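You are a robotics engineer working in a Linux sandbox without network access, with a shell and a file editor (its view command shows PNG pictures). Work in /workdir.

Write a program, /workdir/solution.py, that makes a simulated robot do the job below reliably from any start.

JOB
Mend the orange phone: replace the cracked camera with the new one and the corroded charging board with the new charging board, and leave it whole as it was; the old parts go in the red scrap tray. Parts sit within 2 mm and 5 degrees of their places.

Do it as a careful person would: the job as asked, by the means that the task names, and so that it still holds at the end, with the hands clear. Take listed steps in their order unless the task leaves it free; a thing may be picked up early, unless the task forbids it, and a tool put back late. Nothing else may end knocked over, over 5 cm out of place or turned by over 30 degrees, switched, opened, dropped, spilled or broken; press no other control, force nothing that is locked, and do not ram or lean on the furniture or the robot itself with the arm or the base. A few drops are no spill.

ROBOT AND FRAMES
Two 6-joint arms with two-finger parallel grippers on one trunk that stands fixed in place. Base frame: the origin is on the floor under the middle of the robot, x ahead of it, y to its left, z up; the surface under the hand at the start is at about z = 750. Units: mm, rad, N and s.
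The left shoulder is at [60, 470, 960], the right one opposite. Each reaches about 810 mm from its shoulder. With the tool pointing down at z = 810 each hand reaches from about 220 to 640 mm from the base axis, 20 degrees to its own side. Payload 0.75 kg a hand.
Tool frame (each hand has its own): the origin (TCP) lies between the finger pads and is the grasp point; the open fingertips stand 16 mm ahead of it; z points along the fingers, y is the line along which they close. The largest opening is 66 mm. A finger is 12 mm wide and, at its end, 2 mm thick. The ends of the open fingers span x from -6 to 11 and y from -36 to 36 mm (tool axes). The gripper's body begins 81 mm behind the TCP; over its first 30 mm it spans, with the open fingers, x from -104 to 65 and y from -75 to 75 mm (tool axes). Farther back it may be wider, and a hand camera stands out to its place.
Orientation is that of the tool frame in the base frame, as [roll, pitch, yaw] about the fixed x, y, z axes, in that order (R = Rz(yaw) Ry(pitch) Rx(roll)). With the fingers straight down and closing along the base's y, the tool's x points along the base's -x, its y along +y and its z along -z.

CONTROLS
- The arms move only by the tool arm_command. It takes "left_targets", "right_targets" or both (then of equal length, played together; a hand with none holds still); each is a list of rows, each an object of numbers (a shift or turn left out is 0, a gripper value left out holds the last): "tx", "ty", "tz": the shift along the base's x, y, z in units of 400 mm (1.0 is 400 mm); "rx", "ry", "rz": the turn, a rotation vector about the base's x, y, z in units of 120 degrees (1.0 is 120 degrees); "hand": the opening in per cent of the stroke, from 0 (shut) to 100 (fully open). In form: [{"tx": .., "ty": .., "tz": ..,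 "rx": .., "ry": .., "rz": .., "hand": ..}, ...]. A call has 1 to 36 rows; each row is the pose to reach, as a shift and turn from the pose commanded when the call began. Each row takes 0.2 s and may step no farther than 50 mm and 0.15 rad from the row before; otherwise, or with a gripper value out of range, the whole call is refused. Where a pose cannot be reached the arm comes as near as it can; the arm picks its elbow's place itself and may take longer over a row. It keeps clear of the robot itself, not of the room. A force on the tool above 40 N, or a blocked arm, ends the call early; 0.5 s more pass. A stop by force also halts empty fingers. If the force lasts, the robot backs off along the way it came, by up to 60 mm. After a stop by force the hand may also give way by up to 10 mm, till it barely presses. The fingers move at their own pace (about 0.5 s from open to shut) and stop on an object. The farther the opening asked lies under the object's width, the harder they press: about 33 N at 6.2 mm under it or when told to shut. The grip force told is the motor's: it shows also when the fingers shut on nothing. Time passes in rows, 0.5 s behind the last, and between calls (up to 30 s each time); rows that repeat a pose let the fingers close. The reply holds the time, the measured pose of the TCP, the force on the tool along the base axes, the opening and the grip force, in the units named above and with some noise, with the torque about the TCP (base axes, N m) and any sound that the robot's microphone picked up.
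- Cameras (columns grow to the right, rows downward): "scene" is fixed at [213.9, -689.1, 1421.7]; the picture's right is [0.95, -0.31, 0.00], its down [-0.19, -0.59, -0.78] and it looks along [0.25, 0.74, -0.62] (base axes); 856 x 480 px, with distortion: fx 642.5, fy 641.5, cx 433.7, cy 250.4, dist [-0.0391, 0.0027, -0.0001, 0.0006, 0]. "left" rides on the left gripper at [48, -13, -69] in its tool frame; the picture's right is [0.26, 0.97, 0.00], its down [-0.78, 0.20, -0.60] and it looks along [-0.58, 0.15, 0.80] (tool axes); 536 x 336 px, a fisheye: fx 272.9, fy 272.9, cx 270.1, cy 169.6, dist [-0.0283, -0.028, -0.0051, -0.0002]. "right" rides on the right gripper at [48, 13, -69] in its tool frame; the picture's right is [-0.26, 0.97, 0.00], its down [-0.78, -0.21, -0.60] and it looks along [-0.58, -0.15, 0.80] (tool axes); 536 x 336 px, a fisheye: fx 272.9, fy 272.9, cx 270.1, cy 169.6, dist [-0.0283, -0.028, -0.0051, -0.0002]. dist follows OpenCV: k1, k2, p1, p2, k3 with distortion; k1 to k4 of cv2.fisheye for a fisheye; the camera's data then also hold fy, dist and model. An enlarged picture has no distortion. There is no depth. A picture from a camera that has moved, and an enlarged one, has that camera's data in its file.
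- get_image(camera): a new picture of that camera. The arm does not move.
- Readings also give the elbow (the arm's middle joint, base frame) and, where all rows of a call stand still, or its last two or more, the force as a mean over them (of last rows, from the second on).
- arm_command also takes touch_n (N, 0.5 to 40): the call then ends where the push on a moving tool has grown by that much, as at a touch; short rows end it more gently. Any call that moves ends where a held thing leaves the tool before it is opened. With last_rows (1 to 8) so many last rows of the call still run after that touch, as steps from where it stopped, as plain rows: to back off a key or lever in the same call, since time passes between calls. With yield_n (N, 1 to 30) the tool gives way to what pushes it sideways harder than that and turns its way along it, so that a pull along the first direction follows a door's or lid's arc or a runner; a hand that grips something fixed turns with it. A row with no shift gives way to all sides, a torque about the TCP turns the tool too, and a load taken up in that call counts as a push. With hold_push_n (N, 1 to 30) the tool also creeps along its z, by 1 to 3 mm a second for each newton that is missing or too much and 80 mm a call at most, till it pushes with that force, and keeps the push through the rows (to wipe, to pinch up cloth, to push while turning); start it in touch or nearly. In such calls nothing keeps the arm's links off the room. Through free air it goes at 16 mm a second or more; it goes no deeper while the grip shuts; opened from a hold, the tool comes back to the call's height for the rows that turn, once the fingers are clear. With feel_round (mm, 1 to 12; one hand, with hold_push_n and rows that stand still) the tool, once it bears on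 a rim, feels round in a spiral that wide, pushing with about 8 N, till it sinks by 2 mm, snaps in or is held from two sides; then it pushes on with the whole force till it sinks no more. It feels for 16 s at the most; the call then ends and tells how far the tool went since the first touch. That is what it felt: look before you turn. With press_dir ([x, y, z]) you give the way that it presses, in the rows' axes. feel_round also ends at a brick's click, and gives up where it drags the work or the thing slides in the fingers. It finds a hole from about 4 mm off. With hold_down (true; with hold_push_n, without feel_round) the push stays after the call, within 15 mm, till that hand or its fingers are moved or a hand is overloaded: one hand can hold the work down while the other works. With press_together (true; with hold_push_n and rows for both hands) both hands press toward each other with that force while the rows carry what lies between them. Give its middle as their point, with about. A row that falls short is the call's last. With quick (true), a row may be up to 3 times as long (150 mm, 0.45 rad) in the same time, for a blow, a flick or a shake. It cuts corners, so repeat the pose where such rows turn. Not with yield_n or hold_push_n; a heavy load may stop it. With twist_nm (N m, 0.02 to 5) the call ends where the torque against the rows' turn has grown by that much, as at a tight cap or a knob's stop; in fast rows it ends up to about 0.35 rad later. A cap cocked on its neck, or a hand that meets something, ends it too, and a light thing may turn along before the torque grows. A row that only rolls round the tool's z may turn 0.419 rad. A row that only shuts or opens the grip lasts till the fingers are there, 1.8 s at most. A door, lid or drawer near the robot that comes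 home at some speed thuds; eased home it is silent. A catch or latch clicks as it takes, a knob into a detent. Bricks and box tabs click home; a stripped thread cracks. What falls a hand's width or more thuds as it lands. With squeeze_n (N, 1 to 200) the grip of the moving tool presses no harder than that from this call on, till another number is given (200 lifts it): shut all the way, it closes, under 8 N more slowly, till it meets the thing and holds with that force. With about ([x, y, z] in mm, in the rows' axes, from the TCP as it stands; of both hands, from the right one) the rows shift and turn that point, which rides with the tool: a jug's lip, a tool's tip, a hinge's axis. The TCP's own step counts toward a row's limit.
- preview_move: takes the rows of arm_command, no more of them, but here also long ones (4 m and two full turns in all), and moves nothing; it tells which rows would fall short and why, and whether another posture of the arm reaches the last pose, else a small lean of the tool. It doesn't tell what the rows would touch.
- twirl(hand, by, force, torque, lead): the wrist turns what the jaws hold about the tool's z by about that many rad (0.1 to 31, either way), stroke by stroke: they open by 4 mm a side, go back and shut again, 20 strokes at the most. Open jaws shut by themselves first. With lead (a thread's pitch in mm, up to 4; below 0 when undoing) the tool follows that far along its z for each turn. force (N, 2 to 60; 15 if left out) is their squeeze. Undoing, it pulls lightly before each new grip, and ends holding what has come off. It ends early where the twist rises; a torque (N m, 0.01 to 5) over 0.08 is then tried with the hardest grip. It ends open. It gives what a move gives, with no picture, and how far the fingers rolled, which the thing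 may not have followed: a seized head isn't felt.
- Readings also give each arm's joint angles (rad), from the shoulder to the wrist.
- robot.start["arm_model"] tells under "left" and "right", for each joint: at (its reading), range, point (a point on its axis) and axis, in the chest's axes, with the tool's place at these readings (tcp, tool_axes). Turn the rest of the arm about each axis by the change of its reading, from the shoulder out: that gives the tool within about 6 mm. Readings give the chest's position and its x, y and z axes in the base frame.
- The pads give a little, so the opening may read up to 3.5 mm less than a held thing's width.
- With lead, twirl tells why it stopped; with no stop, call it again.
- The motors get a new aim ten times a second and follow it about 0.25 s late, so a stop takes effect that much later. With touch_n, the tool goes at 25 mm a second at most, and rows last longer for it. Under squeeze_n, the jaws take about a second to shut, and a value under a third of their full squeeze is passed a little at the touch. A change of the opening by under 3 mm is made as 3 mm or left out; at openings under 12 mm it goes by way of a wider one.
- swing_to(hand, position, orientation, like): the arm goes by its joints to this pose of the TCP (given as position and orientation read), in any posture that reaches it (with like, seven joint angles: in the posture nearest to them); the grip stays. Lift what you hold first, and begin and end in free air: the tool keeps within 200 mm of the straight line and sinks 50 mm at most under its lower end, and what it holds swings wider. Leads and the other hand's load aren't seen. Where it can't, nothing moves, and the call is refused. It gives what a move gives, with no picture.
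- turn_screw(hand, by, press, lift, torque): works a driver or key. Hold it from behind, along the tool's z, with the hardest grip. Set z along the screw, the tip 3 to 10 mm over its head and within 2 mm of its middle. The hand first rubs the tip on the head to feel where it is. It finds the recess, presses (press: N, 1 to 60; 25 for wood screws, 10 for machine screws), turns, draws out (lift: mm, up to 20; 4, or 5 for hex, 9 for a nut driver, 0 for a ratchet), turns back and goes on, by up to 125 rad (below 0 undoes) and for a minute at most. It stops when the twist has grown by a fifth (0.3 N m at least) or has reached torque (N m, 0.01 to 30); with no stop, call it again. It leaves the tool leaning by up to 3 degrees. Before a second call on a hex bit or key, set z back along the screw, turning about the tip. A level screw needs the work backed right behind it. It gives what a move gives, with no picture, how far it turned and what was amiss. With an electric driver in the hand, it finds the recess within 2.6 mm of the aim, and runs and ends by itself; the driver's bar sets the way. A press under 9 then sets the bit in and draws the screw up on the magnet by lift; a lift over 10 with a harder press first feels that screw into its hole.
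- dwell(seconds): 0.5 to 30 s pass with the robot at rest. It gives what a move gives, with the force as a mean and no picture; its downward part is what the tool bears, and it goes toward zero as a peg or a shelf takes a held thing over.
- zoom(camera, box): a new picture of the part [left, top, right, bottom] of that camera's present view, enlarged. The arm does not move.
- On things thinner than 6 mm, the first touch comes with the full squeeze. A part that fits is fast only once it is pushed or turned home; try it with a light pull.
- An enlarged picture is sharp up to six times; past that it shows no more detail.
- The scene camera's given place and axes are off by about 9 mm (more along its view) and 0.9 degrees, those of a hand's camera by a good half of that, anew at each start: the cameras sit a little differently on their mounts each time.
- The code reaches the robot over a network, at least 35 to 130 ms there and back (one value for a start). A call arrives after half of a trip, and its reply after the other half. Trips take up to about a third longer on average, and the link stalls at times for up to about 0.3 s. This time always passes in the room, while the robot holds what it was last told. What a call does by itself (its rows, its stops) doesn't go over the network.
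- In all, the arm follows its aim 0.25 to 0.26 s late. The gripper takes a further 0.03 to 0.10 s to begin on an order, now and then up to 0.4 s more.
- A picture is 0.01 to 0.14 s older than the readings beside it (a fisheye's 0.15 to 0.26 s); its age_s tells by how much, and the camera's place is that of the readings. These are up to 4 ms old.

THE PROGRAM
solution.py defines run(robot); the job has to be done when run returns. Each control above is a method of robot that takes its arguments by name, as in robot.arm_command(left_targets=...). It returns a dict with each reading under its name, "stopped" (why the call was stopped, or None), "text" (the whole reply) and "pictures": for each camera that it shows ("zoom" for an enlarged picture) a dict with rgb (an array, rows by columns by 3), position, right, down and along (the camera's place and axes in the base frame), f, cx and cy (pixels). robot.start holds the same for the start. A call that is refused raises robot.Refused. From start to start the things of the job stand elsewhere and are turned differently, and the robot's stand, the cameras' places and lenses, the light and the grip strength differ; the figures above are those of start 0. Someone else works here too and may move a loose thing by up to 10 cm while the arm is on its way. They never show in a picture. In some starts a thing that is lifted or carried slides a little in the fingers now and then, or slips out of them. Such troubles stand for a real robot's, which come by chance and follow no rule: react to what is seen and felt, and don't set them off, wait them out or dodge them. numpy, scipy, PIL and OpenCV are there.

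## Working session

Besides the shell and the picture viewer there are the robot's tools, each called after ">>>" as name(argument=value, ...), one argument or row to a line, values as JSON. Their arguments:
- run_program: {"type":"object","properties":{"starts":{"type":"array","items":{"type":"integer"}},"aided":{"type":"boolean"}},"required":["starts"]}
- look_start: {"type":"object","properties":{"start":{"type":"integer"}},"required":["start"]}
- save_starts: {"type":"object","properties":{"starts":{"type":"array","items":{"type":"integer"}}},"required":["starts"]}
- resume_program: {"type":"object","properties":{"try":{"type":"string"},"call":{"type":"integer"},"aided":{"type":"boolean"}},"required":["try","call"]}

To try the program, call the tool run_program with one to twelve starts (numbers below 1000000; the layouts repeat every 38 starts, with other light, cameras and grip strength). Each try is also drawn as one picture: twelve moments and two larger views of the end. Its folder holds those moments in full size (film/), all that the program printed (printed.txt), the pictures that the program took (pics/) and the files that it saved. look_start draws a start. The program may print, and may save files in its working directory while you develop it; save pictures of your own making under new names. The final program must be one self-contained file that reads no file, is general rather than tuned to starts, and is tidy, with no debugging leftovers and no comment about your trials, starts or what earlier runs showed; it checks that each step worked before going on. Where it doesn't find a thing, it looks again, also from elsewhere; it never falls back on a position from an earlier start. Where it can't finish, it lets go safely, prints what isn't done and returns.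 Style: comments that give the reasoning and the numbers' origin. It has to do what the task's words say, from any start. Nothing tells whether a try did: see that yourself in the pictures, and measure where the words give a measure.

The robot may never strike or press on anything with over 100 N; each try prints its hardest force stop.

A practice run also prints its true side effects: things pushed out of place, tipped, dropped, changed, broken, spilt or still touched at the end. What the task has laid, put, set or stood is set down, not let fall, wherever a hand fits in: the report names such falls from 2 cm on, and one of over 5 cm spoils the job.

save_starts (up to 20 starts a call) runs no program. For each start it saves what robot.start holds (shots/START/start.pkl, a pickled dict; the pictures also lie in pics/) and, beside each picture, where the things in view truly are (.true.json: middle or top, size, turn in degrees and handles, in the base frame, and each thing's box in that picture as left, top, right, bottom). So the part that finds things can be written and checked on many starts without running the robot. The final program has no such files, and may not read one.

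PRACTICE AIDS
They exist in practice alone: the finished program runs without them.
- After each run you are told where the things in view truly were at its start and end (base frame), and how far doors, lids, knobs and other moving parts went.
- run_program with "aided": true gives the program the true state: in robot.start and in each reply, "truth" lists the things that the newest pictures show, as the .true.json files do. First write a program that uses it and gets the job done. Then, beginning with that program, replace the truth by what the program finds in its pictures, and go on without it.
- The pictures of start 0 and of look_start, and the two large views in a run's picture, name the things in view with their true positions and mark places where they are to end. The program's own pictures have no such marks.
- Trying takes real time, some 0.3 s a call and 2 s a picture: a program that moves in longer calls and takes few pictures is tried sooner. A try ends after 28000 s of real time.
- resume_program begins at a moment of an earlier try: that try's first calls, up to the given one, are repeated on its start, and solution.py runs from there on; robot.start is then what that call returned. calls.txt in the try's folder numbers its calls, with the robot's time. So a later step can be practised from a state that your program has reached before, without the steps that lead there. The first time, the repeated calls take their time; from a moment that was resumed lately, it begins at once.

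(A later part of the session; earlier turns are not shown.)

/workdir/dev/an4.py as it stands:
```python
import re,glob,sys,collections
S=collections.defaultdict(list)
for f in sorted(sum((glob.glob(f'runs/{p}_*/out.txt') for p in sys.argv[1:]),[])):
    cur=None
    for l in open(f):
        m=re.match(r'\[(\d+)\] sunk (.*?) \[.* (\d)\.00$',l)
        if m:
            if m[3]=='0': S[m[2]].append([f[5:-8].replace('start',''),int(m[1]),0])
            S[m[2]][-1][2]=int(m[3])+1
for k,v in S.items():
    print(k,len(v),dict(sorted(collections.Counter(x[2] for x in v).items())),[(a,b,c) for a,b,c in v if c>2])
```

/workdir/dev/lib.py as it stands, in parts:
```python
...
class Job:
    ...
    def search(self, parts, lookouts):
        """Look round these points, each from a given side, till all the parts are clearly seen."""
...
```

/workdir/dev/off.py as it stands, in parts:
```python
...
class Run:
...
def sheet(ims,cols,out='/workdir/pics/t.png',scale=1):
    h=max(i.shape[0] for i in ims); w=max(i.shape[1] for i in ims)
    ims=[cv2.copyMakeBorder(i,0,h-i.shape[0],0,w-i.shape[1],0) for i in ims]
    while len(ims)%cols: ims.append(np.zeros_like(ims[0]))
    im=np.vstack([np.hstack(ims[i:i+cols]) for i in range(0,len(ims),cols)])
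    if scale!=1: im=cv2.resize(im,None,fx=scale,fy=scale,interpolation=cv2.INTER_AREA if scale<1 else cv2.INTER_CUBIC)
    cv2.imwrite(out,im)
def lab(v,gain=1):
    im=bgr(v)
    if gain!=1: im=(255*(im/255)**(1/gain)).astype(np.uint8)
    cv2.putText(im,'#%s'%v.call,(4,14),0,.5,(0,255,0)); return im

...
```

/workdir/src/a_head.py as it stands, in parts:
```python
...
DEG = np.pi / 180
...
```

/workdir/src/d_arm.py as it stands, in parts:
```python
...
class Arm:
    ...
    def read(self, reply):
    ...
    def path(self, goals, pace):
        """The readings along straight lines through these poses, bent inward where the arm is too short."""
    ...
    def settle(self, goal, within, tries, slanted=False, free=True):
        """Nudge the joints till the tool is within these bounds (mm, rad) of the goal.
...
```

View /workdir/pics/t.png

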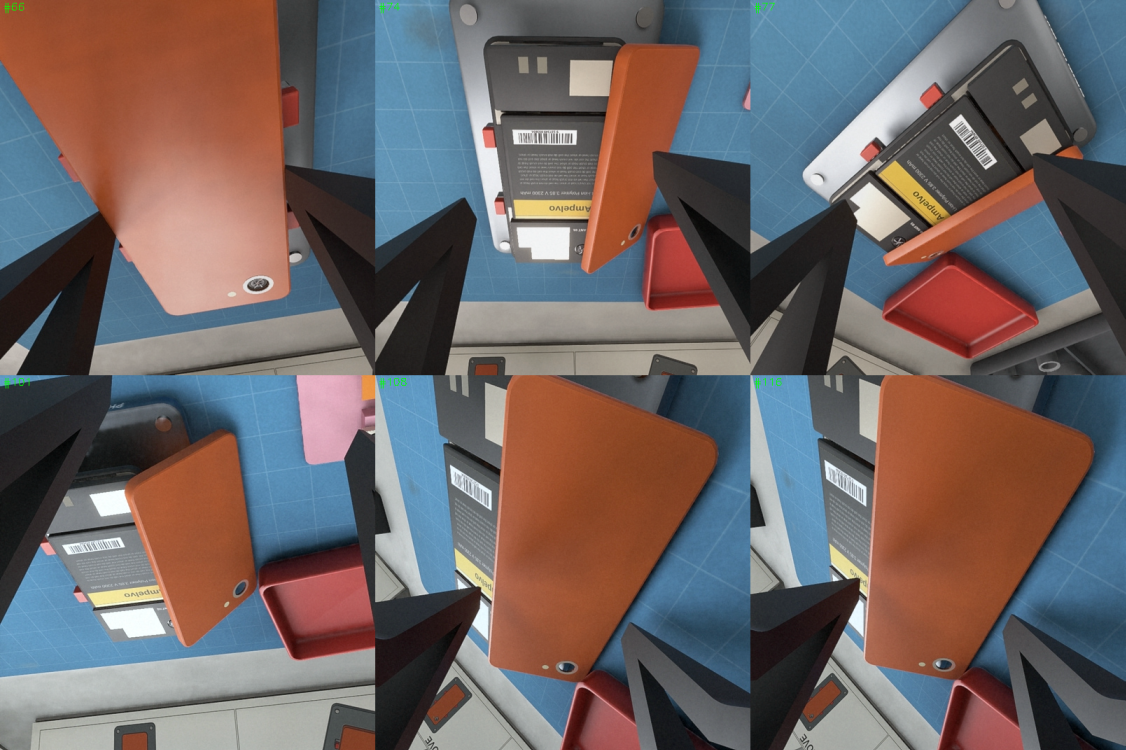

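```bash
cd /workdir && for s in 120 129 132 127; do echo == $s; grep -n "MISHAP\|TRUTH moved\|PLAN\|inspected" runs/032_start$s/out.txt | awk -F'[][]' '$2>55' | cut -d: -f2- | cut -c1-170 | grep -B1 -A3 MISHAP | grep -v "^--"; done; python3 dev/an4.py 032 | tail -30
```

```text
== 120
[78] PLAN aside right grip [-5.  0.] 0 lean 0 battery [-134.96  -90.06    0.  ] yaw 30.0 tilt 0.0  1.7
[90] MISHAP stopped in row 7 (right hand): the held thing left the tool; the commanded pose is now the measured one
[100] inspected battery [-5.58 -0.41 35.89] yaw -0.7 tilt 1.3 off [-0.58 -0.41  2.39] |true [-5.  0. 35.] 0 0 0.88
[100] PLAN aside right grip [-5.  0.] 0 lean 0 battery [-134.96  -90.06    0.  ] yaw 30.0 tilt 0.0  3.2
[126] PLAN aside right grip [-50.7   0. ] 0 lean 0 speaker housing [ -89.93 -150.04    0.  ] yaw 30.0 tilt 0.0  1.7
[204] PLAN in the phone right grip [51. 17.] 0 lean 0 new camera [51.  17.  32.7] yaw 0.0 tilt 0.0 off [-0.  0.  0.]  0.4
[224] MISHAP stopped in row 3 (right hand): the held thing left the tool; the commanded pose is now the measured one
[236] inspected new camera [-48.13 143.61  10.54] yaw 92.7 tilt 2.0 |true [-48. 144.  11.] 2 0 0.94
[236] PLAN in the phone right grip [51. 17.] 0 lean 0 new camera [51.  17.  32.7] yaw 0.0 tilt 0.0 off [-0.  0.  0.]  1.9
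[253] MISHAP stopped in row 10 (right hand): the held thing left the tool; the commanded pose is now the measured one
[263] inspected new camera [ -8.92 111.38  -0.26] yaw 1.7 tilt 1.9 |true [ -9. 112.   0.] 2 0 1.00
[263] PLAN in the phone right grip [51. 17.] 90 lean 0 new camera [51.  17.  32.7] yaw 0.0 tilt 0.0 off [-0.  0.  0.]  3.0
[300] PLAN in the scrap tray right grip [-48.   0.] 0 lean 12 corroded charging board [103.18 118.88   4.  ] yaw -15.0 tilt 0.0  3.5
== 129
[134] PLAN aside right grip [46.  0.] 0 lean 6 mainboard cover [  30.11 -164.98    0.  ] yaw 90.0 tilt 0.0  5.4
[150] MISHAP stopped in row 16 (right hand): the held thing left the tool; the commanded pose is now the measured one
[160] inspected mainboard cover [ 42.54 -87.16   6.51] yaw 21.7 tilt 1.1 |true [ 43. -87.   6.] 22 0 0.93
[160] PLAN aside right grip [46.  0.] 0 lean 0 mainboard cover [  30.11 -164.98    0.  ] yaw 90.0 tilt 0.0  5.7
[186] PLAN in the scrap tray right grip [51. 17.] 0 lean 24 cracked camera [ 39.73 125.19   4.  ] yaw 45.0 tilt 0.0  7.3
[213] MISHAP the cracked camera has come to rest on something
[224] inspected cracked camera [ 44.37 129.58   3.45] yaw -134.5 tilt 1.0 |true [ 44. 130.   4.] 46 0 0.93
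[235] inspected cracked camera [ 44.31 129.53   3.49] yaw 45.6 tilt 0.9 |true [ 44. 130.   4.] 46 0 0.92
[243] inspected cracked camera [ 44.81 129.47   4.37] yaw 135.3 tilt 0.6 |true [ 44. 130.   4.] 46 0 0.60
[357] PLAN in the phone right grip [51. 17.] 90 lean 12 new camera [51.  17.  32.7] yaw -0.0 tilt 0.0 off [ 0. -0. -0.]  5.6
[443] MISHAP the new camera does not click in
[452] inspected new camera [51.35 16.91 34.  ] yaw 1.0 tilt 0.1 off [ 0.35 -0.09  1.3 ] |true [51. 17. 34.] 1 0 0.95
[452] PLAN in the phone right grip [51. 17.] 0 lean 6 new camera [51.  17.  32.7] yaw -0.0 tilt 0.0 off [ 0. -0. -0.]  1.6
[469] MISHAP stopped in row 4 (right hand): the held thing left the tool; the commanded pose is now the measured one
[479] inspected new camera [50.82 16.94 34.06] yaw -178.6 tilt 0.5 off [-0.18 -0.06  1.36] |true [51. 17. 34.] 2 0 0.94
[479] PLAN in the phone right grip [51. 17.] 0 lean 6 new camera [51.  17.  32.7] yaw -0.0 tilt 0.0 off [ 0. -0. -0.]  3.1
[522] PLAN down on the way right grip [-48.   0.] 0 lean 0 corroded charging board [-90.05  74.94  -0.  ] yaw -0.0 tilt 0.0  8.6
[585] PLAN in the phone right grip [-48.   0.] 0 lean 6 new charging board [-21.85  -0.    32.8 ] yaw -0.0 tilt 0.0 off [ 0. -0. -0.]  1.8
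[623] MISHAP stopped in row 7 (right hand): the held thing left the tool; the commanded pose is now the measured one
[633] inspected new charging board [-22.23   0.01  33.  ] yaw 0.0 tilt 0.4 off [-0.38  0.01  0.2 ] |true [-22.   0.  33.] 0 0 0.92
[633] PLAN in the phone right grip [-48.   0.] 0 lean 0 new charging board [-21.85  -0.    32.8 ] yaw -0.0 tilt 0.0 off [ 0. -0. -0.]  1.7
[694] PLAN in the phone right grip [46.  0.] 0 lean 6 mainboard cover [46.  -0.  33.1] yaw -0.0 tilt 0.0 off [ 0. -0. -0.]  1.7
== 132
[81] PLAN aside right grip [-5.  0.] 0 lean 0 battery [-120.14 -119.86   -0.  ] yaw -0.0 tilt 0.0  1.9
[96] MISHAP stopped in row 12 (right hand): the held thing left the tool; the commanded pose is now the measured one
[106] inspected battery [-5.3  -0.25 35.84] yaw -0.3 tilt 1.2 off [-0.3  -0.25  2.34] |true [-5.  0. 35.] 0 0 0.86
[106] PLAN aside right grip [-5.  0.] 0 lean 0 battery [-120.14 -119.86   -0.  ] yaw -0.0 tilt 0.0  3.4
[131] PLAN aside right grip [-50.7   0. ] 0 lean 0 speaker housing [-120.05  -44.86   -0.  ] yaw 30.0 tilt 0.0  4.1
[259] PLAN in the scrap tray right grip [-48.   0.] 0 lean 24 corroded charging board [ 61.12 151.85   4.06] yaw 45.0 tilt 0.0  6.9
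[285] MISHAP the corroded charging board has come to rest on something
[294] inspected corroded charging board [ 64.07 156.11   4.42] yaw 44.9 tilt 0.2 |true [ 65. 157.   4.] 45 0 0.93
[294] PLAN in the phone right grip [-48.   0.] 0 lean 0 new charging board [-21.85  -0.    32.8 ] yaw -0.0 tilt 0.0 off [ 0. -0.  0.]  0.6
[354] PLAN in the phone right grip [46.  0.] 0 lean 0 mainboard cover [46.  -0.  33.1] yaw -0.0 tilt 0.0 off [-0. -0.  0.]  1.5
[357]    TRUTH moved mainboard cover [480.0, -260.0, 753.0] -> [400.0, -260.0, 753.0] 0.0 0
[358] MISHAP the mainboard cover is not where it was
[369] inspected mainboard cover [  30.38 -174.     -4.85] yaw 89.9 tilt 0.4 |true [ -50. -166.    0.] 90 0 0.28
[380] inspected mainboard cover [ -50.17 -165.73    0.34] yaw 90.1 tilt 0.7 |true [ -50. -166.    0.] 90 0 0.89
[380] PLAN in the phone right grip [46.  0.] 0 lean 0 mainboard cover [46.  -0.  33.1] yaw -0.0 tilt 0.0 off [-0. -0.  0.]  2.9
== 127
[216] PLAN in the phone right grip [51. 17.] 0 lean 12 new camera [51.  17.  32.7] yaw -0.0 tilt 0.0 off [-0. -0.  0.]  3.3
[289] MISHAP the new camera does not click in
[298] inspected new camera [51.24 16.78 33.51] yaw 0.1 tilt 0.3 off [ 0.24 -0.22  0.81] |true [51. 17. 34.] 0 0 0.92
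[298] PLAN in the phone right grip [51. 17.] 0 lean 12 new camera [51.  17.  32.7] yaw -0.0 tilt 0.0 off [-0. -0.  0.]  3.4
[336] PLAN down on the way right grip [-48.   0.] 0 lean 0 corroded charging board [-134.99   75.01    0.  ] yaw -0.0 tilt 0.0  15.2
[366] PLAN in the scrap tray left grip [-48.   0.] 0 lean 24 corroded charging board [ 60.18 140.53   3.99] yaw -45.0 tilt 0.0  9.4
[428] MISHAP the corroded charging board has come to rest on something
[437] inspected corroded charging board [ 63.72 135.67   4.02] yaw -44.7 tilt 0.2 |true [ 64. 136.   4.] -45 0 0.84
[437] PLAN in the phone right grip [-48.   0.] 0 lean 0 new charging board [-21.85  -0.    32.8 ] yaw -0.0 tilt 0.0 off [-0. -0.  0.]  1.2
[477] PLAN in the phone right grip [46.  0.] 0 lean 6 mainboard cover [46.  -0.  33.1] yaw -0.0 tilt 0.0 off [-0. -0.  0.]  1.9
new camera 13 {1: 10, 2: 2, 3: 1} [('032_119', 221, 3)]
new charging board 10 {1: 8, 2: 2} []
mainboard cover 10 {1: 10} []
speaker housing 10 {1: 10} []
battery 10 {1: 10} []
phone back 10 {1: 8, 2: 1, 4: 1} [('032_114', 510, 4)]
```

```bash
cd /workdir && awk -F'[][]' '$2>=216 && $2<=336' runs/032_start127/out.txt | grep -v "located\|spot " | cut -c1-200; echo; awk -F'[][]' '$2>=259 && $2<=286' runs/032_start132/out.txt | grep -v "spot " | cut -c1-200
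```

```text
[216] see cracked camera [ 35.96 127.28   3.97] yaw 29.4 tilt 0.0 |true [ 36. 128.   4.] 30 0 0.80
[216] ==== STEP 7 new camera in the phone real 564
[216] PLAN in the phone right grip [51. 17.] 0 lean 12 new camera [51.  17.  32.7] yaw -0.0 tilt 0.0 off [-0. -0.  0.]  3.3
[220] see new camera [-48.84 144.6   11.  ] yaw -0.2 tilt 0.0 |true [-49. 145.  11.] 0 0 0.85
[223] see new camera [-48.79 144.55  11.  ] yaw -0.6 tilt 0.0 |true [-49. 145.  11.] 0 0 0.91
[225]       settle 1 [ 0.26 -0.32 -1.35] [-0.12  0.16  0.11]
[226]    down [0.65 0.38 2.42] [ 0.17 -0.43  0.04]
[229] see new camera [-48.82 144.53  10.99] yaw -0.7 tilt 0.0 |true [-49. 145.  11.] 0 0 0.89
[230]       settle 0 [-0.07  0.23 -0.45] [ 0.18 -0.06 -0.18]
[231]    down [0.34 0.25 0.05] [-0.02 -0.15  0.35]
[231]       settle 0 [-0.34 -0.25 -0.05] [ 0.02  0.15 -0.35]
[232] gripped 10.8 [-0.11 -0.2  -0.01]
[234] load new camera [-48.56 144.68  11.12] yaw -0.4 tilt 0.2 |true [-49. 145.  11.] 0 0 0.81 [ 0.41  0.06  0.12 -0.05 -0.2   0.02]
[238] load new camera [-48.46 144.96  22.72] yaw -0.3 tilt 0.3 |true [-49. 146.  23.] 0 0 0.75 [-0.21 -0.02  0.34  0.01 -0.03  0.  ]
[241] load new camera [51.14 16.79 41.3 ] yaw -0.3 tilt 0.4 off [ 0.14 -0.21  8.6 ] |true [51. 17. 42.] 0 0 0.86 [ 0.07 -0.03  0.06  0.05  0.34 -0.  ]
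[242]       settle 0 [-0.44  0.06 -0.89] [ 0.18 -0.02  0.28]
[244] load new camera [51.35 16.92 40.79] yaw -0.3 tilt 0.3 off [ 0.35 -0.08  8.09] |true [51. 17. 41.] 0 0 0.86 [-0.04 -0.    0.03  0.03  0.21 -0.  ]
[251]       settle 6 [-0.18  0.19  0.8 ] [-0.03 -0.15 -0.06]
[252] sunk new camera [51.75 17.35 33.61] yaw 0.1 tilt 0.3 off [0.75 0.35 0.91] |true [51. 17. 41.] 0 0 0.00
[253] bear 5 [-0.   -0.09  0.  ] [-1.8 -1.7  7.8]
[254] bear 9 [ 0.13 -0.27 -0.13] [ 6.3  3.2 12.2]
[255] bear 14 [ 0.15 -0.34 -0.17] [ 2.7  1.3 15.9]
[256] bear 20 [-0.19 -1.07 -1.54] [ 6.7  4.3 20.6]
[259] load new camera [51.41 17.2  33.02] yaw -1.2 tilt 2.0 off [0.41 0.2  0.32] |true [51. 17. 34.] -1 3 0.86 [ 0.32 -0.06  0.57  0.11  0.06 -0.  ]
[262] load new camera [51.57 17.86 43.66] yaw -0.2 tilt 0.6 off [ 0.57  0.86 10.96] |true [51. 18. 44.] 0 2 0.84 [-0.2   0.01  0.4   0.11 -0.17 -0.01]
[264]       settle 1 [-0.79  0.3   0.49] [ 0.04 -0.07 -0.05]
[266] load new camera [51.54 16.62 39.7 ] yaw 0.1 tilt 0.1 off [ 0.54 -0.38  7.  ] |true [52. 17. 40.] 0 2 0.84 [-0.21  0.03  0.22  0.    0.06 -0.  ]
[268]       settle 1 [-0.14  0.16  0.38] [-0.05  0.04 -0.18]
[269] sunk new camera [51.32 16.62 33.92] yaw 0.2 tilt 0.2 off [ 0.32 -0.38  1.22] |true [52. 17. 40.] 0 2 1.00
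[270] bear 5 [-0.  -0.1 -0. ] [-5.7 -4.6  6.7]
[271] bear 9 [ 0.45  0.01 -0.32] [ 8.8  6.9 12.9]
[272] bear 14 [ 0.47 -0.13 -0.34] [-2.4 -3.9 14.4]
[273] bear 20 [ 0.48 -0.3  -0.5 ] [ 5.9  3.  19.9]
[276] load new camera [50.76 16.72 33.94] yaw -0.8 tilt 1.2 off [-0.24 -0.28  1.24] |true [51. 17. 34.] -1 2 0.83 [ 0.06  0.02  0.19 -0.15 -0.18  0.01]
[282]       settle 0 [-0.13 -0.89  0.33] [-0.02  0.02 -0.15]
[284] bear 9 [ 0.45 -0.31 -0.34] [ 9.5  6.6 12.4]
[285] bear 15 [ 0.17 -0.62 -0.13] [-3.3 -5.2 15.8]
[286] bear 22 [ 0.32 -1.06 -0.2 ] [-2.6 -5.  20.9]
[289] MISHAP the new camera does not click in
[298] inspected new camera [51.24 16.78 33.51] yaw 0.1 tilt 0.3 off [ 0.24 -0.22  0.81] |true [51. 17. 34.] 0 0 0.92
[298] PLAN in the phone right grip [51. 17.] 0 lean 12 new camera [51.  17.  32.7] yaw -0.0 tilt 0.0 off [-0. -0.  0.]  3.4
[301] see new camera [51.14 16.61 33.51] yaw 0.4 tilt 0.3 off [ 0.14 -0.39  0.81] |true [51. 17. 34.] 0 0 0.88
[304] see new camera [51.2  16.58 33.51] yaw 0.6 tilt 0.3 off [ 0.2  -0.42  0.81] |true [51. 17. 34.] 0 0 0.82
[305]       settle 0 [-0.02  0.06 -0.44] [ 0.2  -0.11  0.09]
[306]    down [-0.92 -0.92 -1.46] [-0.41  0.39 -0.06]
[310]       settle 4 [ 0.26 -0.11 -0.17] [-0.11  0.06 -0.02]
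[311] gripped 10.8 [0.41 0.48 0.31]
[313] load new camera [51.54 17.31 33.75] yaw 0.5 tilt 0.5 off [0.54 0.31 1.05] |true [51. 17. 35.] 0 0 0.81 [-0.14  0.04 -0.2   0.04 -0.08 -0.02]
[317] load new camera [51.69 16.36 45.81] yaw 0.3 tilt 0.3 off [ 0.69 -0.64 13.11] |true [51. 17. 47.] 0 0 0.84 [ 0.11 -0.01  0.05  0.05  0.09 -0.  ]
[320] load new camera [50.66 17.49 45.25] yaw -0.2 tilt 0.3 off [-0.34  0.49 12.55] |true [50. 18. 46.] 0 0 0.78 [-0.06  0.02 -0.06  0.01 -0.33 -0.  ]
[322]       settle 1 [-0.2   0.34  1.02] [-0.2   0.4   0.06]
[324] load new camera [51.31 16.78 38.78] yaw -0.0 tilt 0.9 off [ 0.31 -0.22  6.08] |true [51. 17. 40.] 0 0 0.79 [-0.05  0.01  0.05  0.01 -0.23 -0.  ]
[330]       settle 5 [-0.14  0.07  0.42] [-0.3  -0.04 -0.04]
[331] sunk new camera [51.3  17.1  33.58] yaw 0.0 tilt 0.4 off [0.3  0.1  0.88] |true [51. 17. 40.] 0 0 0.00
[332]    TEXT ['heard: snap']
[332] bear 5 [ 0.11 -0.31 -1.09] [ 0.5 -0.3  4.8]
[336] see new camera [50.98 16.9  32.69] yaw 0.1 tilt 0.0 off [-0.02 -0.1  -0.01] |true [51. 17. 33.] 0 0 0.82
[336] ==== STEP 6 corroded charging board in the scrap tray real 753
[336] PLAN down on the way right grip [-48.   0.] 0 lean 0 corroded charging board [-134.99   75.01    0.  ] yaw -0.0 tilt 0.0  15.2

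[259] located right [503.95 -69.68  73.38] [-0.2  -0.03 -0.27] [-0.02  0.08  0.06] 0.88
[259] see new camera [50.91 16.9  32.7 ] yaw -1.8 tilt 0.0 off [-0.09 -0.1   0.  ] |true [51. 17. 33.] -1 0 0.87
[259] ==== STEP 6 corroded charging board in the scrap tray real 635
[259] PLAN in the scrap tray right grip [-48.   0.] 0 lean 24 corroded charging board [ 61.12 151.85   4.06] yaw 45.0 tilt 0.0  6.9
[262] located right [405.42 -86.61  77.57] [ 0.5  -0.53 -0.12] [0.09 0.07 0.08] 0.81
[262] see corroded charging board [-21.93   0.02  32.83] yaw 0.0 tilt 0.0 off [-0.08  0.02  0.03] |true [-22.   0.  33.] 0 0 0.80
[265] located right [403.74 -87.98  62.58] [0.02 0.03 0.29] [-0.09 -0.03 -0.05] 0.81
[265] see corroded charging board [-21.92   0.04  32.86] yaw -0.0 tilt 0.0 off [-0.07  0.04  0.06] |true [-22.   0.  33.] 0 0 0.84
[266]       settle 0 [ 0.79  0.35 -0.03] [ 0.25 -0.09  0.01]
[267]    down [-0.82 -0.73 -0.03] [-0.44  0.1  -0.01]
[267]       settle 0 [0.82 0.73 0.03] [ 0.44 -0.1   0.01]
[268]    TEXT ['heard: pop']
[268] gripped 18.6 [-0.37  0.29  0.32]
[270] located right [402.62 -87.74  52.34] [-0.19  0.18 -0.26] [ 0.02 -0.03 -0.06] 0.78
[270] load corroded charging board [-21.87  -0.56  32.51] yaw 0.1 tilt 0.2 off [-0.02 -0.56 -0.29] |true [-22.   0.  33.] 0 0 0.68 [ 0.55 -0.18 -0.28 -0.04  0.23  0.09]
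[274] located right [403.57 -88.09  66.76] [-0.09 -0.23  0.17] [0.02 0.03 0.03] 0.82
[274] load corroded charging board [-20.95  -0.82  47.37] yaw 0.2 tilt 0.5 off [ 0.9  -0.82 14.57] |true [-21.  -1.  48.] 0 0 0.64 [-0.15  0.06  0.1   0.19 -0.41  0.04]
[277] located right [493.58  45.82  51.29] [-0.47 -1.43  0.24] [ 0.3  -0.29 -0.22] 0.78
[277] load corroded charging board [ 60.9  152.43  32.22] yaw 44.6 tilt 0.5 |true [ 62. 155.  32.] 45 0 0.90 [-0.55  0.08  0.34 -0.04  0.17 -0.01]
[277] see scrap tray [ 51.19 145.91   0.13] yaw 114.1 tilt 0.0 |true [ 51. 147.   0.] 24 0 0.91
[279]       settle 1 [ 0.29 -0.62  0.06] [-0.11  0.08 -0.08]
[283] laid 2.840131455700586
[285] MISHAP the corroded charging board has come to rest on something
```

```bash
cd /workdir && awk -F'[][]' '$2>=186 && $2<=445' runs/032_start129/out.txt | grep -v "located\|spot " | cut -c1-200
```

```text
[186] see mainboard cover [  31.04 -164.62   -0.07] yaw 90.4 tilt 0.1 |true [  31. -165.    0.] 90 0 0.97
[186] ==== STEP 8 cracked camera in the scrap tray real 512
[186] PLAN in the scrap tray right grip [51. 17.] 0 lean 24 cracked camera [ 39.73 125.19   4.  ] yaw 45.0 tilt 0.0  7.3
[189] see cracked camera [51.09 16.96 32.68] yaw -1.0 tilt 0.0 off [ 0.09 -0.04 -0.02] |true [51. 17. 33.] 0 0 0.93
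[192] see cracked camera [51.09 16.96 32.69] yaw -1.6 tilt 0.0 off [ 0.09 -0.04 -0.01] |true [51. 17. 33.] 0 0 0.87
[193]       settle 0 [-0.49  0.19  0.41] [-0.11  0.13  0.28]
[194]    down [-0.04 -1.2  -0.21] [-0.15 -0.07 -0.33]
[194]       settle 0 [0.04 1.2  0.21] [0.15 0.07 0.33]
[195]    TEXT ['heard: pop']
[195] gripped 10.8 [0.19 0.81 0.4 ]
[197] load cracked camera [51.01 16.6  33.04] yaw -0.1 tilt 0.1 off [ 0.01 -0.4   0.34] |true [51. 17. 33.] 0 1 0.80 [ 0.1  -0.02  0.   -0.03  0.13  0.  ]
[201] load cracked camera [51.27 16.44 45.07] yaw -0.0 tilt 0.4 off [ 0.27 -0.56 12.37] |true [51. 17. 46.] 1 1 0.65 [-0.07  0.02 -0.   -0.02  0.34 -0.  ]
[204] load cracked camera [ 40.17 126.41  31.99] yaw 44.9 tilt 0.6 |true [ 41. 127.  32.] 45 1 0.62 [-0.13  0.    0.04 -0.06 -0.18  0.  ]
[204] see scrap tray [ 69.61 144.76  -0.01] yaw 90.0 tilt 0.0 |true [ 70. 145.   0.] 0 0 0.92
[207]       settle 2 [ 0.5  -0.03 -0.66] [-0.05 -0.04 -0.02]
[211] laid 2.8105840121973777
[213] MISHAP the cracked camera has come to rest on something
[224] inspected cracked camera [ 44.37 129.58   3.45] yaw -134.5 tilt 1.0 |true [ 44. 130.   4.] 46 0 0.93
[235] inspected cracked camera [ 44.31 129.53   3.49] yaw 45.6 tilt 0.9 |true [ 44. 130.   4.] 46 0 0.92
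[243] inspected cracked camera [ 44.81 129.47   4.37] yaw 135.3 tilt 0.6 |true [ 44. 130.   4.] 46 0 0.60
[254] inspected cracked camera [ 44.37 129.58   3.46] yaw 45.5 tilt 0.7 |true [ 44. 130.   4.] 46 0 0.94
[262] inspected cracked camera [ 44.36 129.56   3.47] yaw 45.7 tilt 1.1 |true [ 44. 130.   4.] 46 0 0.93
[273] inspected cracked camera [ 44.37 129.54   3.48] yaw 45.6 tilt 0.9 |true [ 44. 130.   4.] 46 0 0.92
[281] inspected cracked camera [ 44.45 129.57   3.44] yaw -134.3 tilt 0.9 |true [ 44. 130.   4.] 46 0 0.93
[292] inspected cracked camera [ 44.4  129.57   3.46] yaw -134.3 tilt 1.0 |true [ 44. 130.   4.] 46 0 0.92
[300] inspected cracked camera [ 44.42 129.57   3.45] yaw -134.4 tilt 0.9 |true [ 44. 130.   4.] 46 0 0.92
[311] inspected cracked camera [ 44.36 129.57   3.46] yaw 45.7 tilt 1.0 |true [ 44. 130.   4.] 46 0 0.93
[319] inspected cracked camera [ 44.35 129.57   3.46] yaw 45.7 tilt 1.0 |true [ 44. 130.   4.] 46 0 0.93
[330] inspected cracked camera [ 44.44 129.62   3.38] yaw 135.6 tilt 0.9 |true [ 44. 130.   4.] 46 0 0.92
[338] inspected cracked camera [ 44.45 129.63   3.38] yaw 45.6 tilt 0.8 |true [ 44. 130.   4.] 46 0 0.92
[349] inspected cracked camera [ 44.44 129.61   3.4 ] yaw 135.7 tilt 1.0 |true [ 44. 130.   4.] 46 0 0.92
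[357] inspected cracked camera [ 44.35 129.57   3.47] yaw 135.8 tilt 1.1 |true [ 44. 130.   4.] 46 0 0.92
[357] ==== STEP 7 new camera in the phone real 1019
[357] PLAN in the phone right grip [51. 17.] 90 lean 12 new camera [51.  17.  32.7] yaw -0.0 tilt 0.0 off [ 0. -0. -0.]  5.6
[361] see new camera [-49.16 144.45  11.01] yaw 0.2 tilt 0.0 |true [-49. 145.  11.] 0 0 0.89
[364] see new camera [-49.17 144.44  10.99] yaw 0.0 tilt 0.0 |true [-49. 145.  11.] 0 0 0.87
[365]       settle 0 [-0.33  0.16  0.52] [-0.2   0.2   0.25]
[366]    down [ 0.49 -0.19  1.09] [ 0.35 -0.39 -0.24]
[370]       settle 4 [-0.04 -0.49 -1.36] [-0.12 -0.    0.07]
[373] see new camera [-49.18 144.45  10.97] yaw -0.0 tilt 0.0 |true [-49. 145.  11.] 0 0 0.86
[375]       settle 1 [0.4  0.02 0.99] [-0.   -0.15  0.09]
[376]    down [0.28 0.65 1.71] [ 0.39 -0.15 -0.1 ]
[378]       settle 2 [ 0.21 -0.26  0.38] [-0.16  0.09  0.09]
[379] gripped 10.8 [-0.5  -0.81 -0.71]
[381] load new camera [-49.69 144.74  10.99] yaw -0.1 tilt 0.0 |true [-50. 145.  12.] 0 0 0.82 [ 0.75 -0.02  1.06 -0.02  0.05  0.01]
[385] load new camera [-49.06 145.16  25.88] yaw 0.0 tilt 0.3 |true [-49. 145.  27.] 0 0 0.74 [-0.07 -0.01  0.09 -0.02  0.19  0.  ]
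[388] load new camera [51.3  19.01 42.96] yaw 0.1 tilt 0.2 off [ 0.3   2.01 10.26] |true [51. 19. 44.] 0 0 0.87 [-0.07 -0.01  0.08  0.    0.26 -0.  ]
[390]       settle 1 [ 0.32 -0.47  0.34] [ 0.11 -0.07  0.24]
[392] load new camera [50.87 17.53 39.71] yaw -0.1 tilt 0.2 off [-0.13  0.53  7.01] |true [51. 17. 41.] 0 0 0.86 [-0.14  0.01  0.15 -0.03  0.21  0.  ]
[403]       settle 10 [ 0.89 -0.56  0.2 ] [-0.34  0.26  0.06]
[404] sunk new camera [50.35 17.66 34.08] yaw -0.1 tilt 0.5 off [-0.65  0.66  1.38] |true [51. 17. 41.] 0 0 0.00
[405] bear 5 [ 0.11 -0.28 -0.26] [-1.1 -0.9  6. ]
[406] bear 9 [-0.06 -0.26 -0.4 ] [-3.3 -1.3 10.4]
[407] bear 14 [ 0.07 -0.24 -0.46] [ 7.4  8.2 15.4]
[408] bear 20 [-0.39 -0.7  -0.46] [-5.4 -1.3 19.2]
[411] load new camera [50.38 16.39 34.3 ] yaw 1.3 tilt 2.1 off [-0.62 -0.61  1.6 ] |true [50. 17. 35.] 1 2 0.85 [-0.25 -0.02  0.41  0.02  0.2  -0.  ]
[414] load new camera [50.68 17.34 44.8 ] yaw -0.0 tilt 0.5 off [-0.32  0.34 12.1 ] |true [51. 18. 45.] 0 1 0.89 [-0.1  -0.02  0.05  0.03  0.52 -0.  ]
[417]       settle 2 [ 0.59 -0.47 -1.34] [-0.38 -0.03  0.1 ]
[419] load new camera [50.6  18.06 41.22] yaw -0.1 tilt 0.1 off [-0.4   1.06  8.52] |true [51. 18. 42.] 0 2 0.87 [ 0.04  0.01 -0.03  0.04  0.36 -0.01]
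[421]       settle 1 [ 0.06 -0.03  0.38] [ 0.   -0.07  0.01]
[422] sunk new camera [51.35 17.77 34.5 ] yaw -0.1 tilt 0.3 off [0.35 0.77 1.8 ] |true [51. 18. 42.] 0 2 1.00
[423] bear 5 [-0.17 -0.18 -0.14] [-1.2  0.2  6.3]
[424] bear 9 [-0.33 -0.87 -0.4 ] [-3.1 -0.9  9.3]
[425] bear 14 [-0.41 -0.84 -0.53] [-0.3  2.5 15.5]
[426] bear 20 [-0.57 -0.71 -0.56] [ 2.4  5.7 20.1]
[429] load new camera [50.94 16.7  34.49] yaw 1.3 tilt 2.2 off [-0.06 -0.3   1.79] |true [51. 17. 35.] 1 1 0.82 [-0.12  0.01  0.11 -0.    0.16 -0.  ]
[436]       settle 1 [ 0.12 -0.02  0.9 ] [ 0.01 -0.16 -0.02]
[438] bear 9 [ 0.2  -0.13 -0.24] [ 5.3  4.4 10.8]
[439] bear 15 [ 0.18 -0.32 -0.34] [ 9.6  8.6 15.4]
[440] bear 22 [ 0.28 -0.34 -0.37] [-5.5 -5.4 21.2]
[443] MISHAP the new camera does not click in
```

```bash
cd /workdir && cat > /tmp/b.py <<'E'
import sys; sys.path.insert(0,'/workdir/dev')
from off import *
ims=[]
for name,a,b,side in (('032_start129',202,214,'right'),('032_start132',275,286,'right'),('032_start127',417,429,'left')):
    R=Run(name); print(name)
    for k in range(a,b):
        n,kw,r=R.replies[k]
        if n=='zoom': continue
        rows=kw.get(side+'_targets')
        print(k,n,len(rows) if rows else '',np.array(r[side+'_position']),np.array(r[side+'_orientation'])/DEG,r[side+'_wrist_force'],r[side+'_opening'],r[side+'_joint angles'][1:4:2], np.array([rows[-1][c]*400 for c in('tx','ty','tz')]) if rows else '')
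    ks=[k for k in sorted(R.views) if a<=k<=b+12]
    ims+=[lab(R.views[k],1.2) for k in (ks[0],ks[1],ks[2])]
sheet(ims,3,scale=0.7)
E
python3 /tmp/b.py
```

```text
032_start129
202 arm_command 21 [492.5  28.7 801.4] [ 178.08   24.64 -137.22] [-12.3, -12.8, 2.2] 10.8 [1.03, 0.813] [ -9.03 107.16 -25.93]
205 arm_command 8 [493.9  29.7 784.5] [ 178.02   24.92 -136.99] [-5.3, -5.6, 2.6] 10.8 [1.061, 0.81] [  1.35   0.52 -19.65]
206 arm_command 5 [493.7  29.6 784. ] [ 178.02   24.81 -137.11] [-2.8, -3.2, 2.2] 10.8 [1.063, 0.808] [-3.25  1.76 -0.6 ]
207 arm_command 5 [491.7  27.1 779.1] [ 178.08   24.01 -137.11] [-0.8, -1.5, 3.3] 10.8 [1.065, 0.815] [-2.48 -2.74 -5.35]
208 arm_command 8 [494.3  29.3 778. ] [ 178.13   24.81 -136.99] [-3.7, -4.1, 3.0] 10.8 [1.073, 0.808] [ 3.17  2.84 -0.62]
209 arm_command 7 [494.7  30.3 777.5] [ 178.02   25.1  -136.99] [-0.3, -0.6, 3.1] 10.8 [1.075, 0.806] [-0.21 -0.37 -2.36]
210 arm_command 7 [495.4  31.2 777. ] [ 177.9    25.27 -137.11] [-2.5, -1.4, 2.4] 10.8 [1.079, 0.801] [0.51 1.13 0.09]
211 arm_command 7 [496.6  31.3 776.2] [ 178.3    25.5  -136.77] [0.6, 0.2, 2.5] 10.8 [1.082, 0.799] [0.8  1.02 0.09]
212 arm_command 3 [497.4  30.8 776.3] [ 178.48   25.67 -136.59] [0.2, 0.4, -2.3] 18.7 [1.082, 0.799] [ 3.4   2.64 12.57]
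213 arm_command 10 [498.3  31.3 798.3] [ 178.71   25.78 -136.59] [3.7, 3.6, -6.1] 18.7 [1.051, 0.787] [ 2.25  1.45 33.8 ]
032_start132
275 arm_command 22 [492.6  38.7 807.5] [ 176.01   25.15 -137.97] [-0.3, 0.3, 2.3] 18.6 [1.052, 0.752] [ 99.17 134.38 -12.79]
278 arm_command 8 [494.4  39.  787.4] [ 176.01   24.98 -138.03] [-11.3, -12.4, 4.0] 18.6 [1.093, 0.737] [  1.86   1.32 -19.61]
279 arm_command 5 [493.   37.8 784.6] [ 176.01   24.81 -137.97] [12.7, 13.6, -5.1] 18.6 [1.093, 0.749] [-2.08  3.   13.38]
280 arm_command 7 [494.3  39.3 783.3] [ 176.01   25.5  -138.03] [-9.7, -11.5, 2.1] 18.6 [1.094, 0.75] [ -0.13  -0.7  -18.86]
281 arm_command 7 [494.9  39.7 782.7] [ 176.01   25.67 -138.03] [-1.3, -1.3, 2.4] 18.6 [1.098, 0.749] [-1.1  -0.28 -2.79]
282 arm_command 7 [495.5  40.5 782.6] [ 176.01   26.01 -138.03] [0.0, -0.4, 3.4] 18.6 [1.098, 0.749] [ 0.71  0.52 -0.  ]
283 arm_command 7 [496.2  40.9 781.9] [ 175.9    26.18 -138.03] [1.5, 1.1, 2.0] 18.6 [1.1, 0.75] [ 0.61  0.81 -0.07]
284 arm_command 3 [496.3  40.9 782.1] [ 175.9    26.18 -138.03] [-4.5, -5.1, -0.4] 26.7 [1.098, 0.75] [ 2.8   2.83 12.73]
285 arm_command 10 [496.7  41.5 804.1] [ 175.9    26.3  -138.03] [1.4, 1.7, -5.2] 26.7 [1.068, 0.737] [ 1.26  1.77 33.99]
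032_start127
417 arm_command 25 [540.1  18.8 802.7] [-179.91   25.1   136.31] [-10.8, 7.9, 1.8] 18.9 [1.014, 0.84] [206.63  91.86   6.25]
420 arm_command 8 [542.7  14.5 783.1] [-179.51   25.1   136.19] [-7.3, 7.5, 2.9] 18.9 [1.07, 0.796] [ -0.07  -7.48 -19.6 ]
421 arm_command 5 [542.1  14.5 782.7] [-179.16   24.69  136.88] [-12.6, 13.4, 3.1] 18.9 [1.075, 0.785] [-2.58 -1.73 -0.47]
422 arm_command 5 [540.6  15.7 778.9] [-179.39   24.52  136.36] [-5.4, 5.6, 2.2] 18.9 [1.077, 0.796] [ 0.34  4.44 -4.73]
423 arm_command 7 [542.   13.7 779. ] [-179.22   25.21  136.59] [-9.5, 9.7, 3.4] 18.9 [1.079, 0.794] [ 2.54 -2.76 -0.49]
424 arm_command 7 [542.4  13.  777.4] [-179.22   25.61  136.59] [-3.7, 2.3, 2.5] 18.9 [1.08, 0.799] [-1.22  0.62 -2.81]
425 arm_command 7 [543.5  12.4 777.9] [-179.22   25.9   136.59] [-0.3, 1.0, 2.4] 18.9 [1.08, 0.798] [ 0.71 -0.99 -0.09]
426 arm_command 7 [544.4  11.5 778.1] [-179.22   26.3   136.59] [-0.6, 0.0, 2.6] 18.9 [1.082, 0.798] [ 0.99 -0.49 -0.06]
427 arm_command 3 [544.6  11.  778.4] [-179.11   26.41  136.59] [-4.1, 4.5, -1.3] 26.9 [1.082, 0.798] [ 3.39 -3.24 14.1 ]
428 arm_command 10 [545.8   9.4 802.4] [-178.88   26.99  136.71] [3.9, -4.1, -4.7] 26.9 [1.044, 0.792] [ 1.93 -1.98 34.11]
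```

View /workdir/pics/t.png

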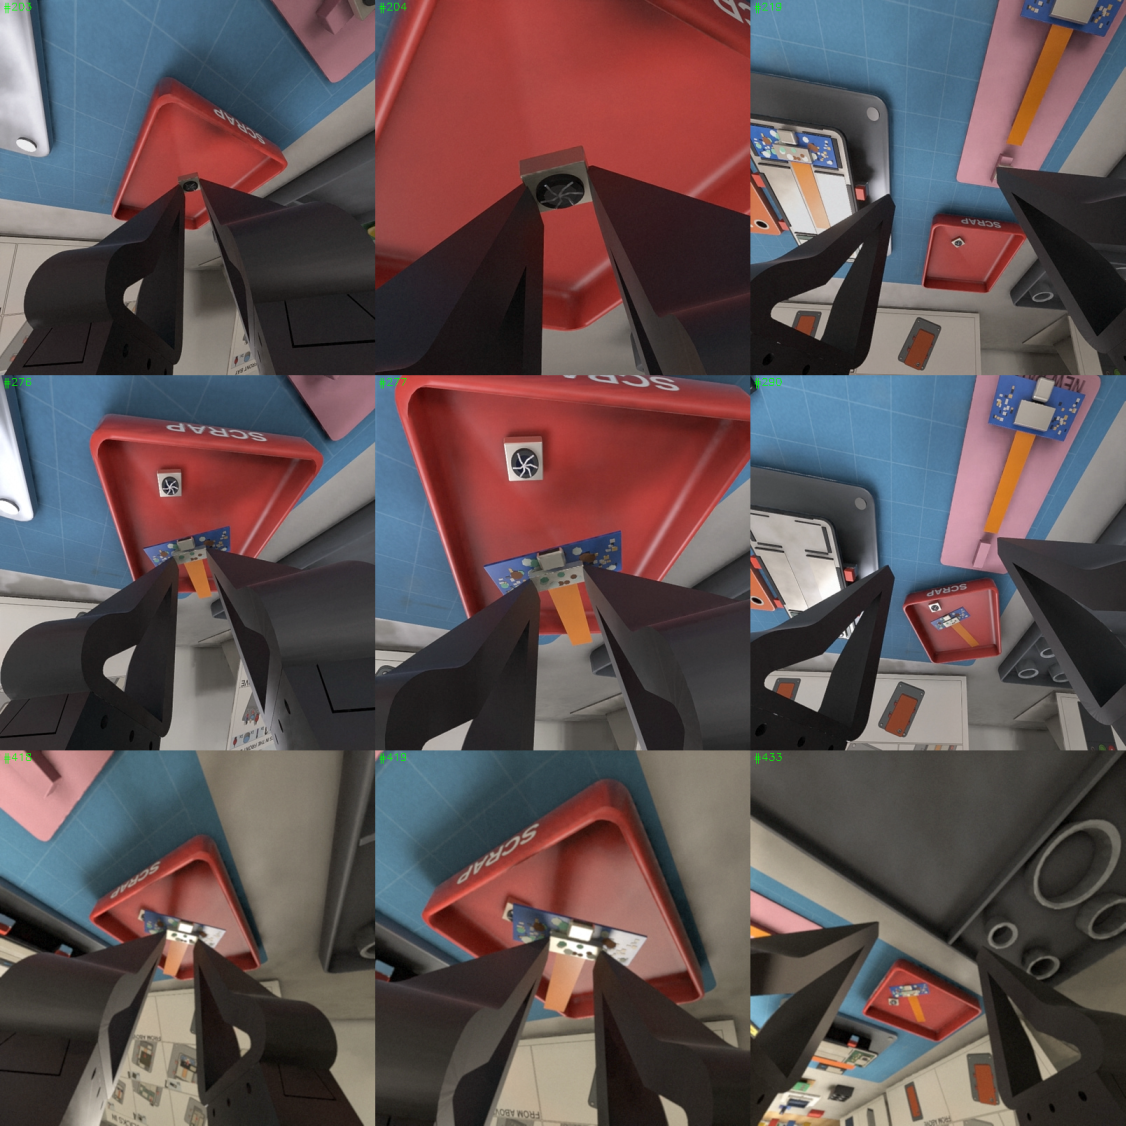

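```bash
cd /workdir && cat > /tmp/c.py <<'E'
import glob,re,sys
import numpy as np
rows=[]
for f in sorted(glob.glob('/workdir/runs/0*/out.txt')):
    if int(f.split('/')[3][:3])<14: continue
    L=open(f).read().splitlines(); plan=''; settle=''
    for i,l in enumerate(L):
        if 'PLAN' in l: plan=re.search(r'(right|left) grip \[.*?\] (\S+) lean (\d+)',l).groups()
        if 'settle' in l: settle=l.split('settle')[1]
        if 'sunk new camera' in l:
            m=re.search(r'yaw (\S+) tilt (\S+) off \[(.*?)\]',l)
            if not m: continue
            off=[float(x) for x in m.group(3).split()]
            ok=None; force=0
            if 'snap' in L[i-1] or 'snap' in L[i-2]: ok='sink'
            for k in L[i+1:i+9]:
                if ok: break
                if 'snap' in k: ok='bear'; 
                elif 'bear' in k: force=k.split()[2]
                elif 'load' in k or 'MISHAP' in k: break
            rows.append((ok or 'NO',f.split('/')[3],l.split()[0],plan,off,m.group(1),m.group(2),force,l.split()[-1],settle.split()[0]))
for r in sorted(rows,key=lambda r:(r[0],np.hypot(*r[4][:2]))): print(*r)
E
python3 /tmp/c.py | sed 's/_start/_/; s/[(),'"'"']//g' | awk '{print}' | head -120
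```

```text
NO 032_119 [221] right 0 0 [-0.09 0.17 0.64] -0.1 0.2 20 0.00 7
NO 017_1 [231] right 0 18 [0.05 0.19 1.37] 0.0 0.2 20 0.00 1
NO 032_119 [240] right 0 0 [-0.24 0.1 0.03] -0.2 0.2 20 1.00 4
NO 030_89 [445] right 0 12 [-0.16 -0.22 2.48] -0.1 0.3 20 1.00 0
NO 030_89 [427] right 0 12 [0.3 0.27 2.19] 0.0 0.3 20 0.00 5
NO 032_127 [269] right 0 12 [0.32 -0.38 1.22] 0.2 0.2 20 1.00 1
NO 030_89 [539] right 0 12 [0.42 0.27 1.85] -0.0 0.4 20 5.00 10
NO 030_89 [492] right 0 12 [0.14 0.53 2.38] -0.0 0.6 20 3.00 1
NO 019_10 [263] right 0 18 [0.31 -0.6 1.16] -0.4 0.5 20 2.00 10
NO 030_89 [473] right 0 12 [0.03 0.71 2.83] 0.0 0.2 20 2.00 10
NO 019_10 [238] right 0 18 [0.31 0.69 1.69] -0.1 0.8 20 1.00 9
NO 019_3 [455] right 0 18 [-0.12 -0.75 1.47] -0.2 0.5 20 0.00 10
NO 032_127 [252] right 0 12 [0.75 0.35 0.91] 0.1 0.3 20 0.00 6
NO 019_10 [209] right 0 18 [0.45 0.7 1.03] 0.2 0.1 20 0.00 1
NO 032_129 [422] right 90 12 [0.35 0.77 1.8] -0.1 0.3 20 1.00 1
NO 019_13 [253] right 0 12 [0.87 0.25 0.84] -0.1 0.6 20 0.00 10
NO 032_129 [404] right 90 12 [-0.65 0.66 1.38] -0.1 0.5 20 0.00 10
NO 030_89 [512] right 0 12 [0.64 0.85 2.33] 0.0 0.2 20 4.00 3
NO 019_3 [484] right 0 18 [1.58 0.34 3.66] -0.1 0.8 20 1.00 10
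bear 017_11 [244] right 0 6 [0.09 -0.14 0.02] 0.1 0.1 14 0.00 8
bear 030_77 [260] right 0 18 [0.14 -0.09 0.75] -0.2 0.3 0 0.00 10
bear 019_9 [253] right 90 18 [0.04 -0.17 0.9] 0.1 0.2 0 0.00 6
bear 032_119 [260] right 0 0 [0.27 -0.08 0.14] -0.1 0.3 5 2.00 0
bear 021_13 [339] right 0 12 [0.18 0.22 0.98] -0.1 0.2 0 0.00 3
bear 030_80 [405] right 90 0 [0.31 -0.03 0.36] -0.1 0.3 0 0.00 2
bear 032_127 [331] right 0 12 [0.3 0.1 0.88] 0.0 0.4 0 0.00 5
bear 032_115 [218] right 0 18 [0.27 0.21 1.11] 0.0 0.6 5 0.00 6
bear 019_7 [229] right 90 12 [-0.27 0.22 1.52] -0.0 0.2 0 0.00 10
bear 030_79 [665] right 0 18 [0.37 0.01 1.32] -0.0 0.5 0 0.00 7
bear 019_3 [549] right 0 18 [0.38 0.01 1.28] -0.2 0.5 0 0.00 10
bear 019_2 [234] right 90 18 [0.24 0.3 1.69] -0.0 0.5 0 0.00 1
bear 029_38 [265] right 0 18 [0.37 -0.13 0.79] 0.1 0.4 0 0.00 3
bear 030_92 [333] right 90 12 [-0.37 0.15 0.61] -0.2 0.6 0 0.00 10
bear 032_129 [517] right 0 6 [0.37 0.16 0.65] -0.1 0.3 0 0.00 6
bear 019_5 [300] right 0 0 [-0.22 -0.37 0.56] 0.1 0.5 20 0.00 9
bear 032_114 [230] right 0 18 [0.24 -0.38 1.09] -0.3 0.4 5 0.00 4
bear 019_14 [244] right 90 18 [0.27 0.37 1.03] 0.2 0.0 0 0.00 0
bear 019_13 [275] right 0 12 [0.42 -0.21 1.16] -0.2 0.3 9 1.00 4
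bear 019_1 [227] right 0 18 [0.3 0.41 1.03] 0.1 0.4 0 0.00 10
bear 021_16 [276] right 0 6 [0.1 0.5 1.88] 0.0 0.1 0 0.00 2
bear 017_12 [234] right 0 12 [-0.01 -0.51 1.22] -0.2 0.4 0 0.00 6
bear 017_1 [248] right 0 18 [0.51 0.24 1.04] 0.2 0.1 14 1.00 1
bear 021_12 [275] right 0 12 [0.38 0.45 0.43] -0.0 0.1 0 0.00 5
bear 029_39 [401] right 0 18 [0.43 0.45 1.61] -0.0 0.3 9 0.00 9
bear 032_124 [223] right 0 18 [0.46 0.5 1.27] 0.0 0.3 5 0.00 4
bear 030_78 [276] right 90 18 [0.33 0.6 1.51] -0.2 0.2 0 0.00 6
bear 032_118 [242] right 0 0 [0.06 -0.71 0.95] 0.1 0.5 20 0.00 10
bear 029_41 [391] right 0 18 [0.1 0.71 0.79] 0.1 0.6 0 0.00 10
bear 032_120 [293] right 90 0 [0.62 0.39 1.24] 0.1 0.5 9 0.00 2
bear 021_3 [377] right 0 18 [0.09 0.73 0.93] 0.0 0.3 9 0.00 10
bear 019_0 [229] right 0 18 [0.28 0.69 0.94] -0.1 0.3 5 0.00 6
bear 021_0 [266] right 0 18 [0.4 0.63 0.84] -0.1 0.4 9 0.00 3
bear 029_40 [287] right 90 18 [0.32 0.69 1.32] 0.2 0.2 0 0.00 2
bear 021_17 [253] right 0 12 [0.81 0.2 1.25] 0.2 0.6 9 0.00 8
bear 029_51 [267] right 0 12 [0.63 0.56 1.15] -0.2 0.2 9 0.00 0
bear 032_126 [223] right 0 12 [-0.89 -0.22 0.76] -0.1 0.2 14 0.00 0
bear 030_87 [253] right 0 6 [0.63 0.67 0.9] -0.2 0.5 0 0.00 10
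bear 030_89 [612] right 0 12 [0.87 0.31 0.92] -0.1 0.1 0 0.00 10
bear 016_4 [245] right 0 0 [0.93 0.06 2.06] 0.1 0.2 9 0.00 3
bear 032_132 [253] right 0 18 [0.67 0.7 0.67] 0.1 0.4 5 0.00 10
bear 029_54 [295] right 90 12 [0.66 0.74 1.51] -0.0 0.4 5 0.00 10
bear 032_125 [228] right 0 6 [1.06 0.07 0.96] -0.2 0.4 20 0.00 10
bear 021_9 [279] right 0 24 [1.01 0.36 2.62] 0.1 0.7 0 0.00 6
bear 019_8 [219] right 0 18 [0.93 0.57 0.57] -0.0 0.7 5 0.00 3
bear 030_76 [470] right 0 18 [0.44 1.0 1.73] 0.2 0.6 0 0.00 4
sink 030_88 [245] right 0 12 [0.22 0.27 -0.05] -0.0 0.2 0 0.00 1
sink 029_43 [334] right 0 0 [0.43 0.06 0.73] 0.0 0.2 0 0.00 7
sink 019_6 [224] right 0 0 [0.7 0.35 0.59] -0.1 0.2 0 0.00 4
```

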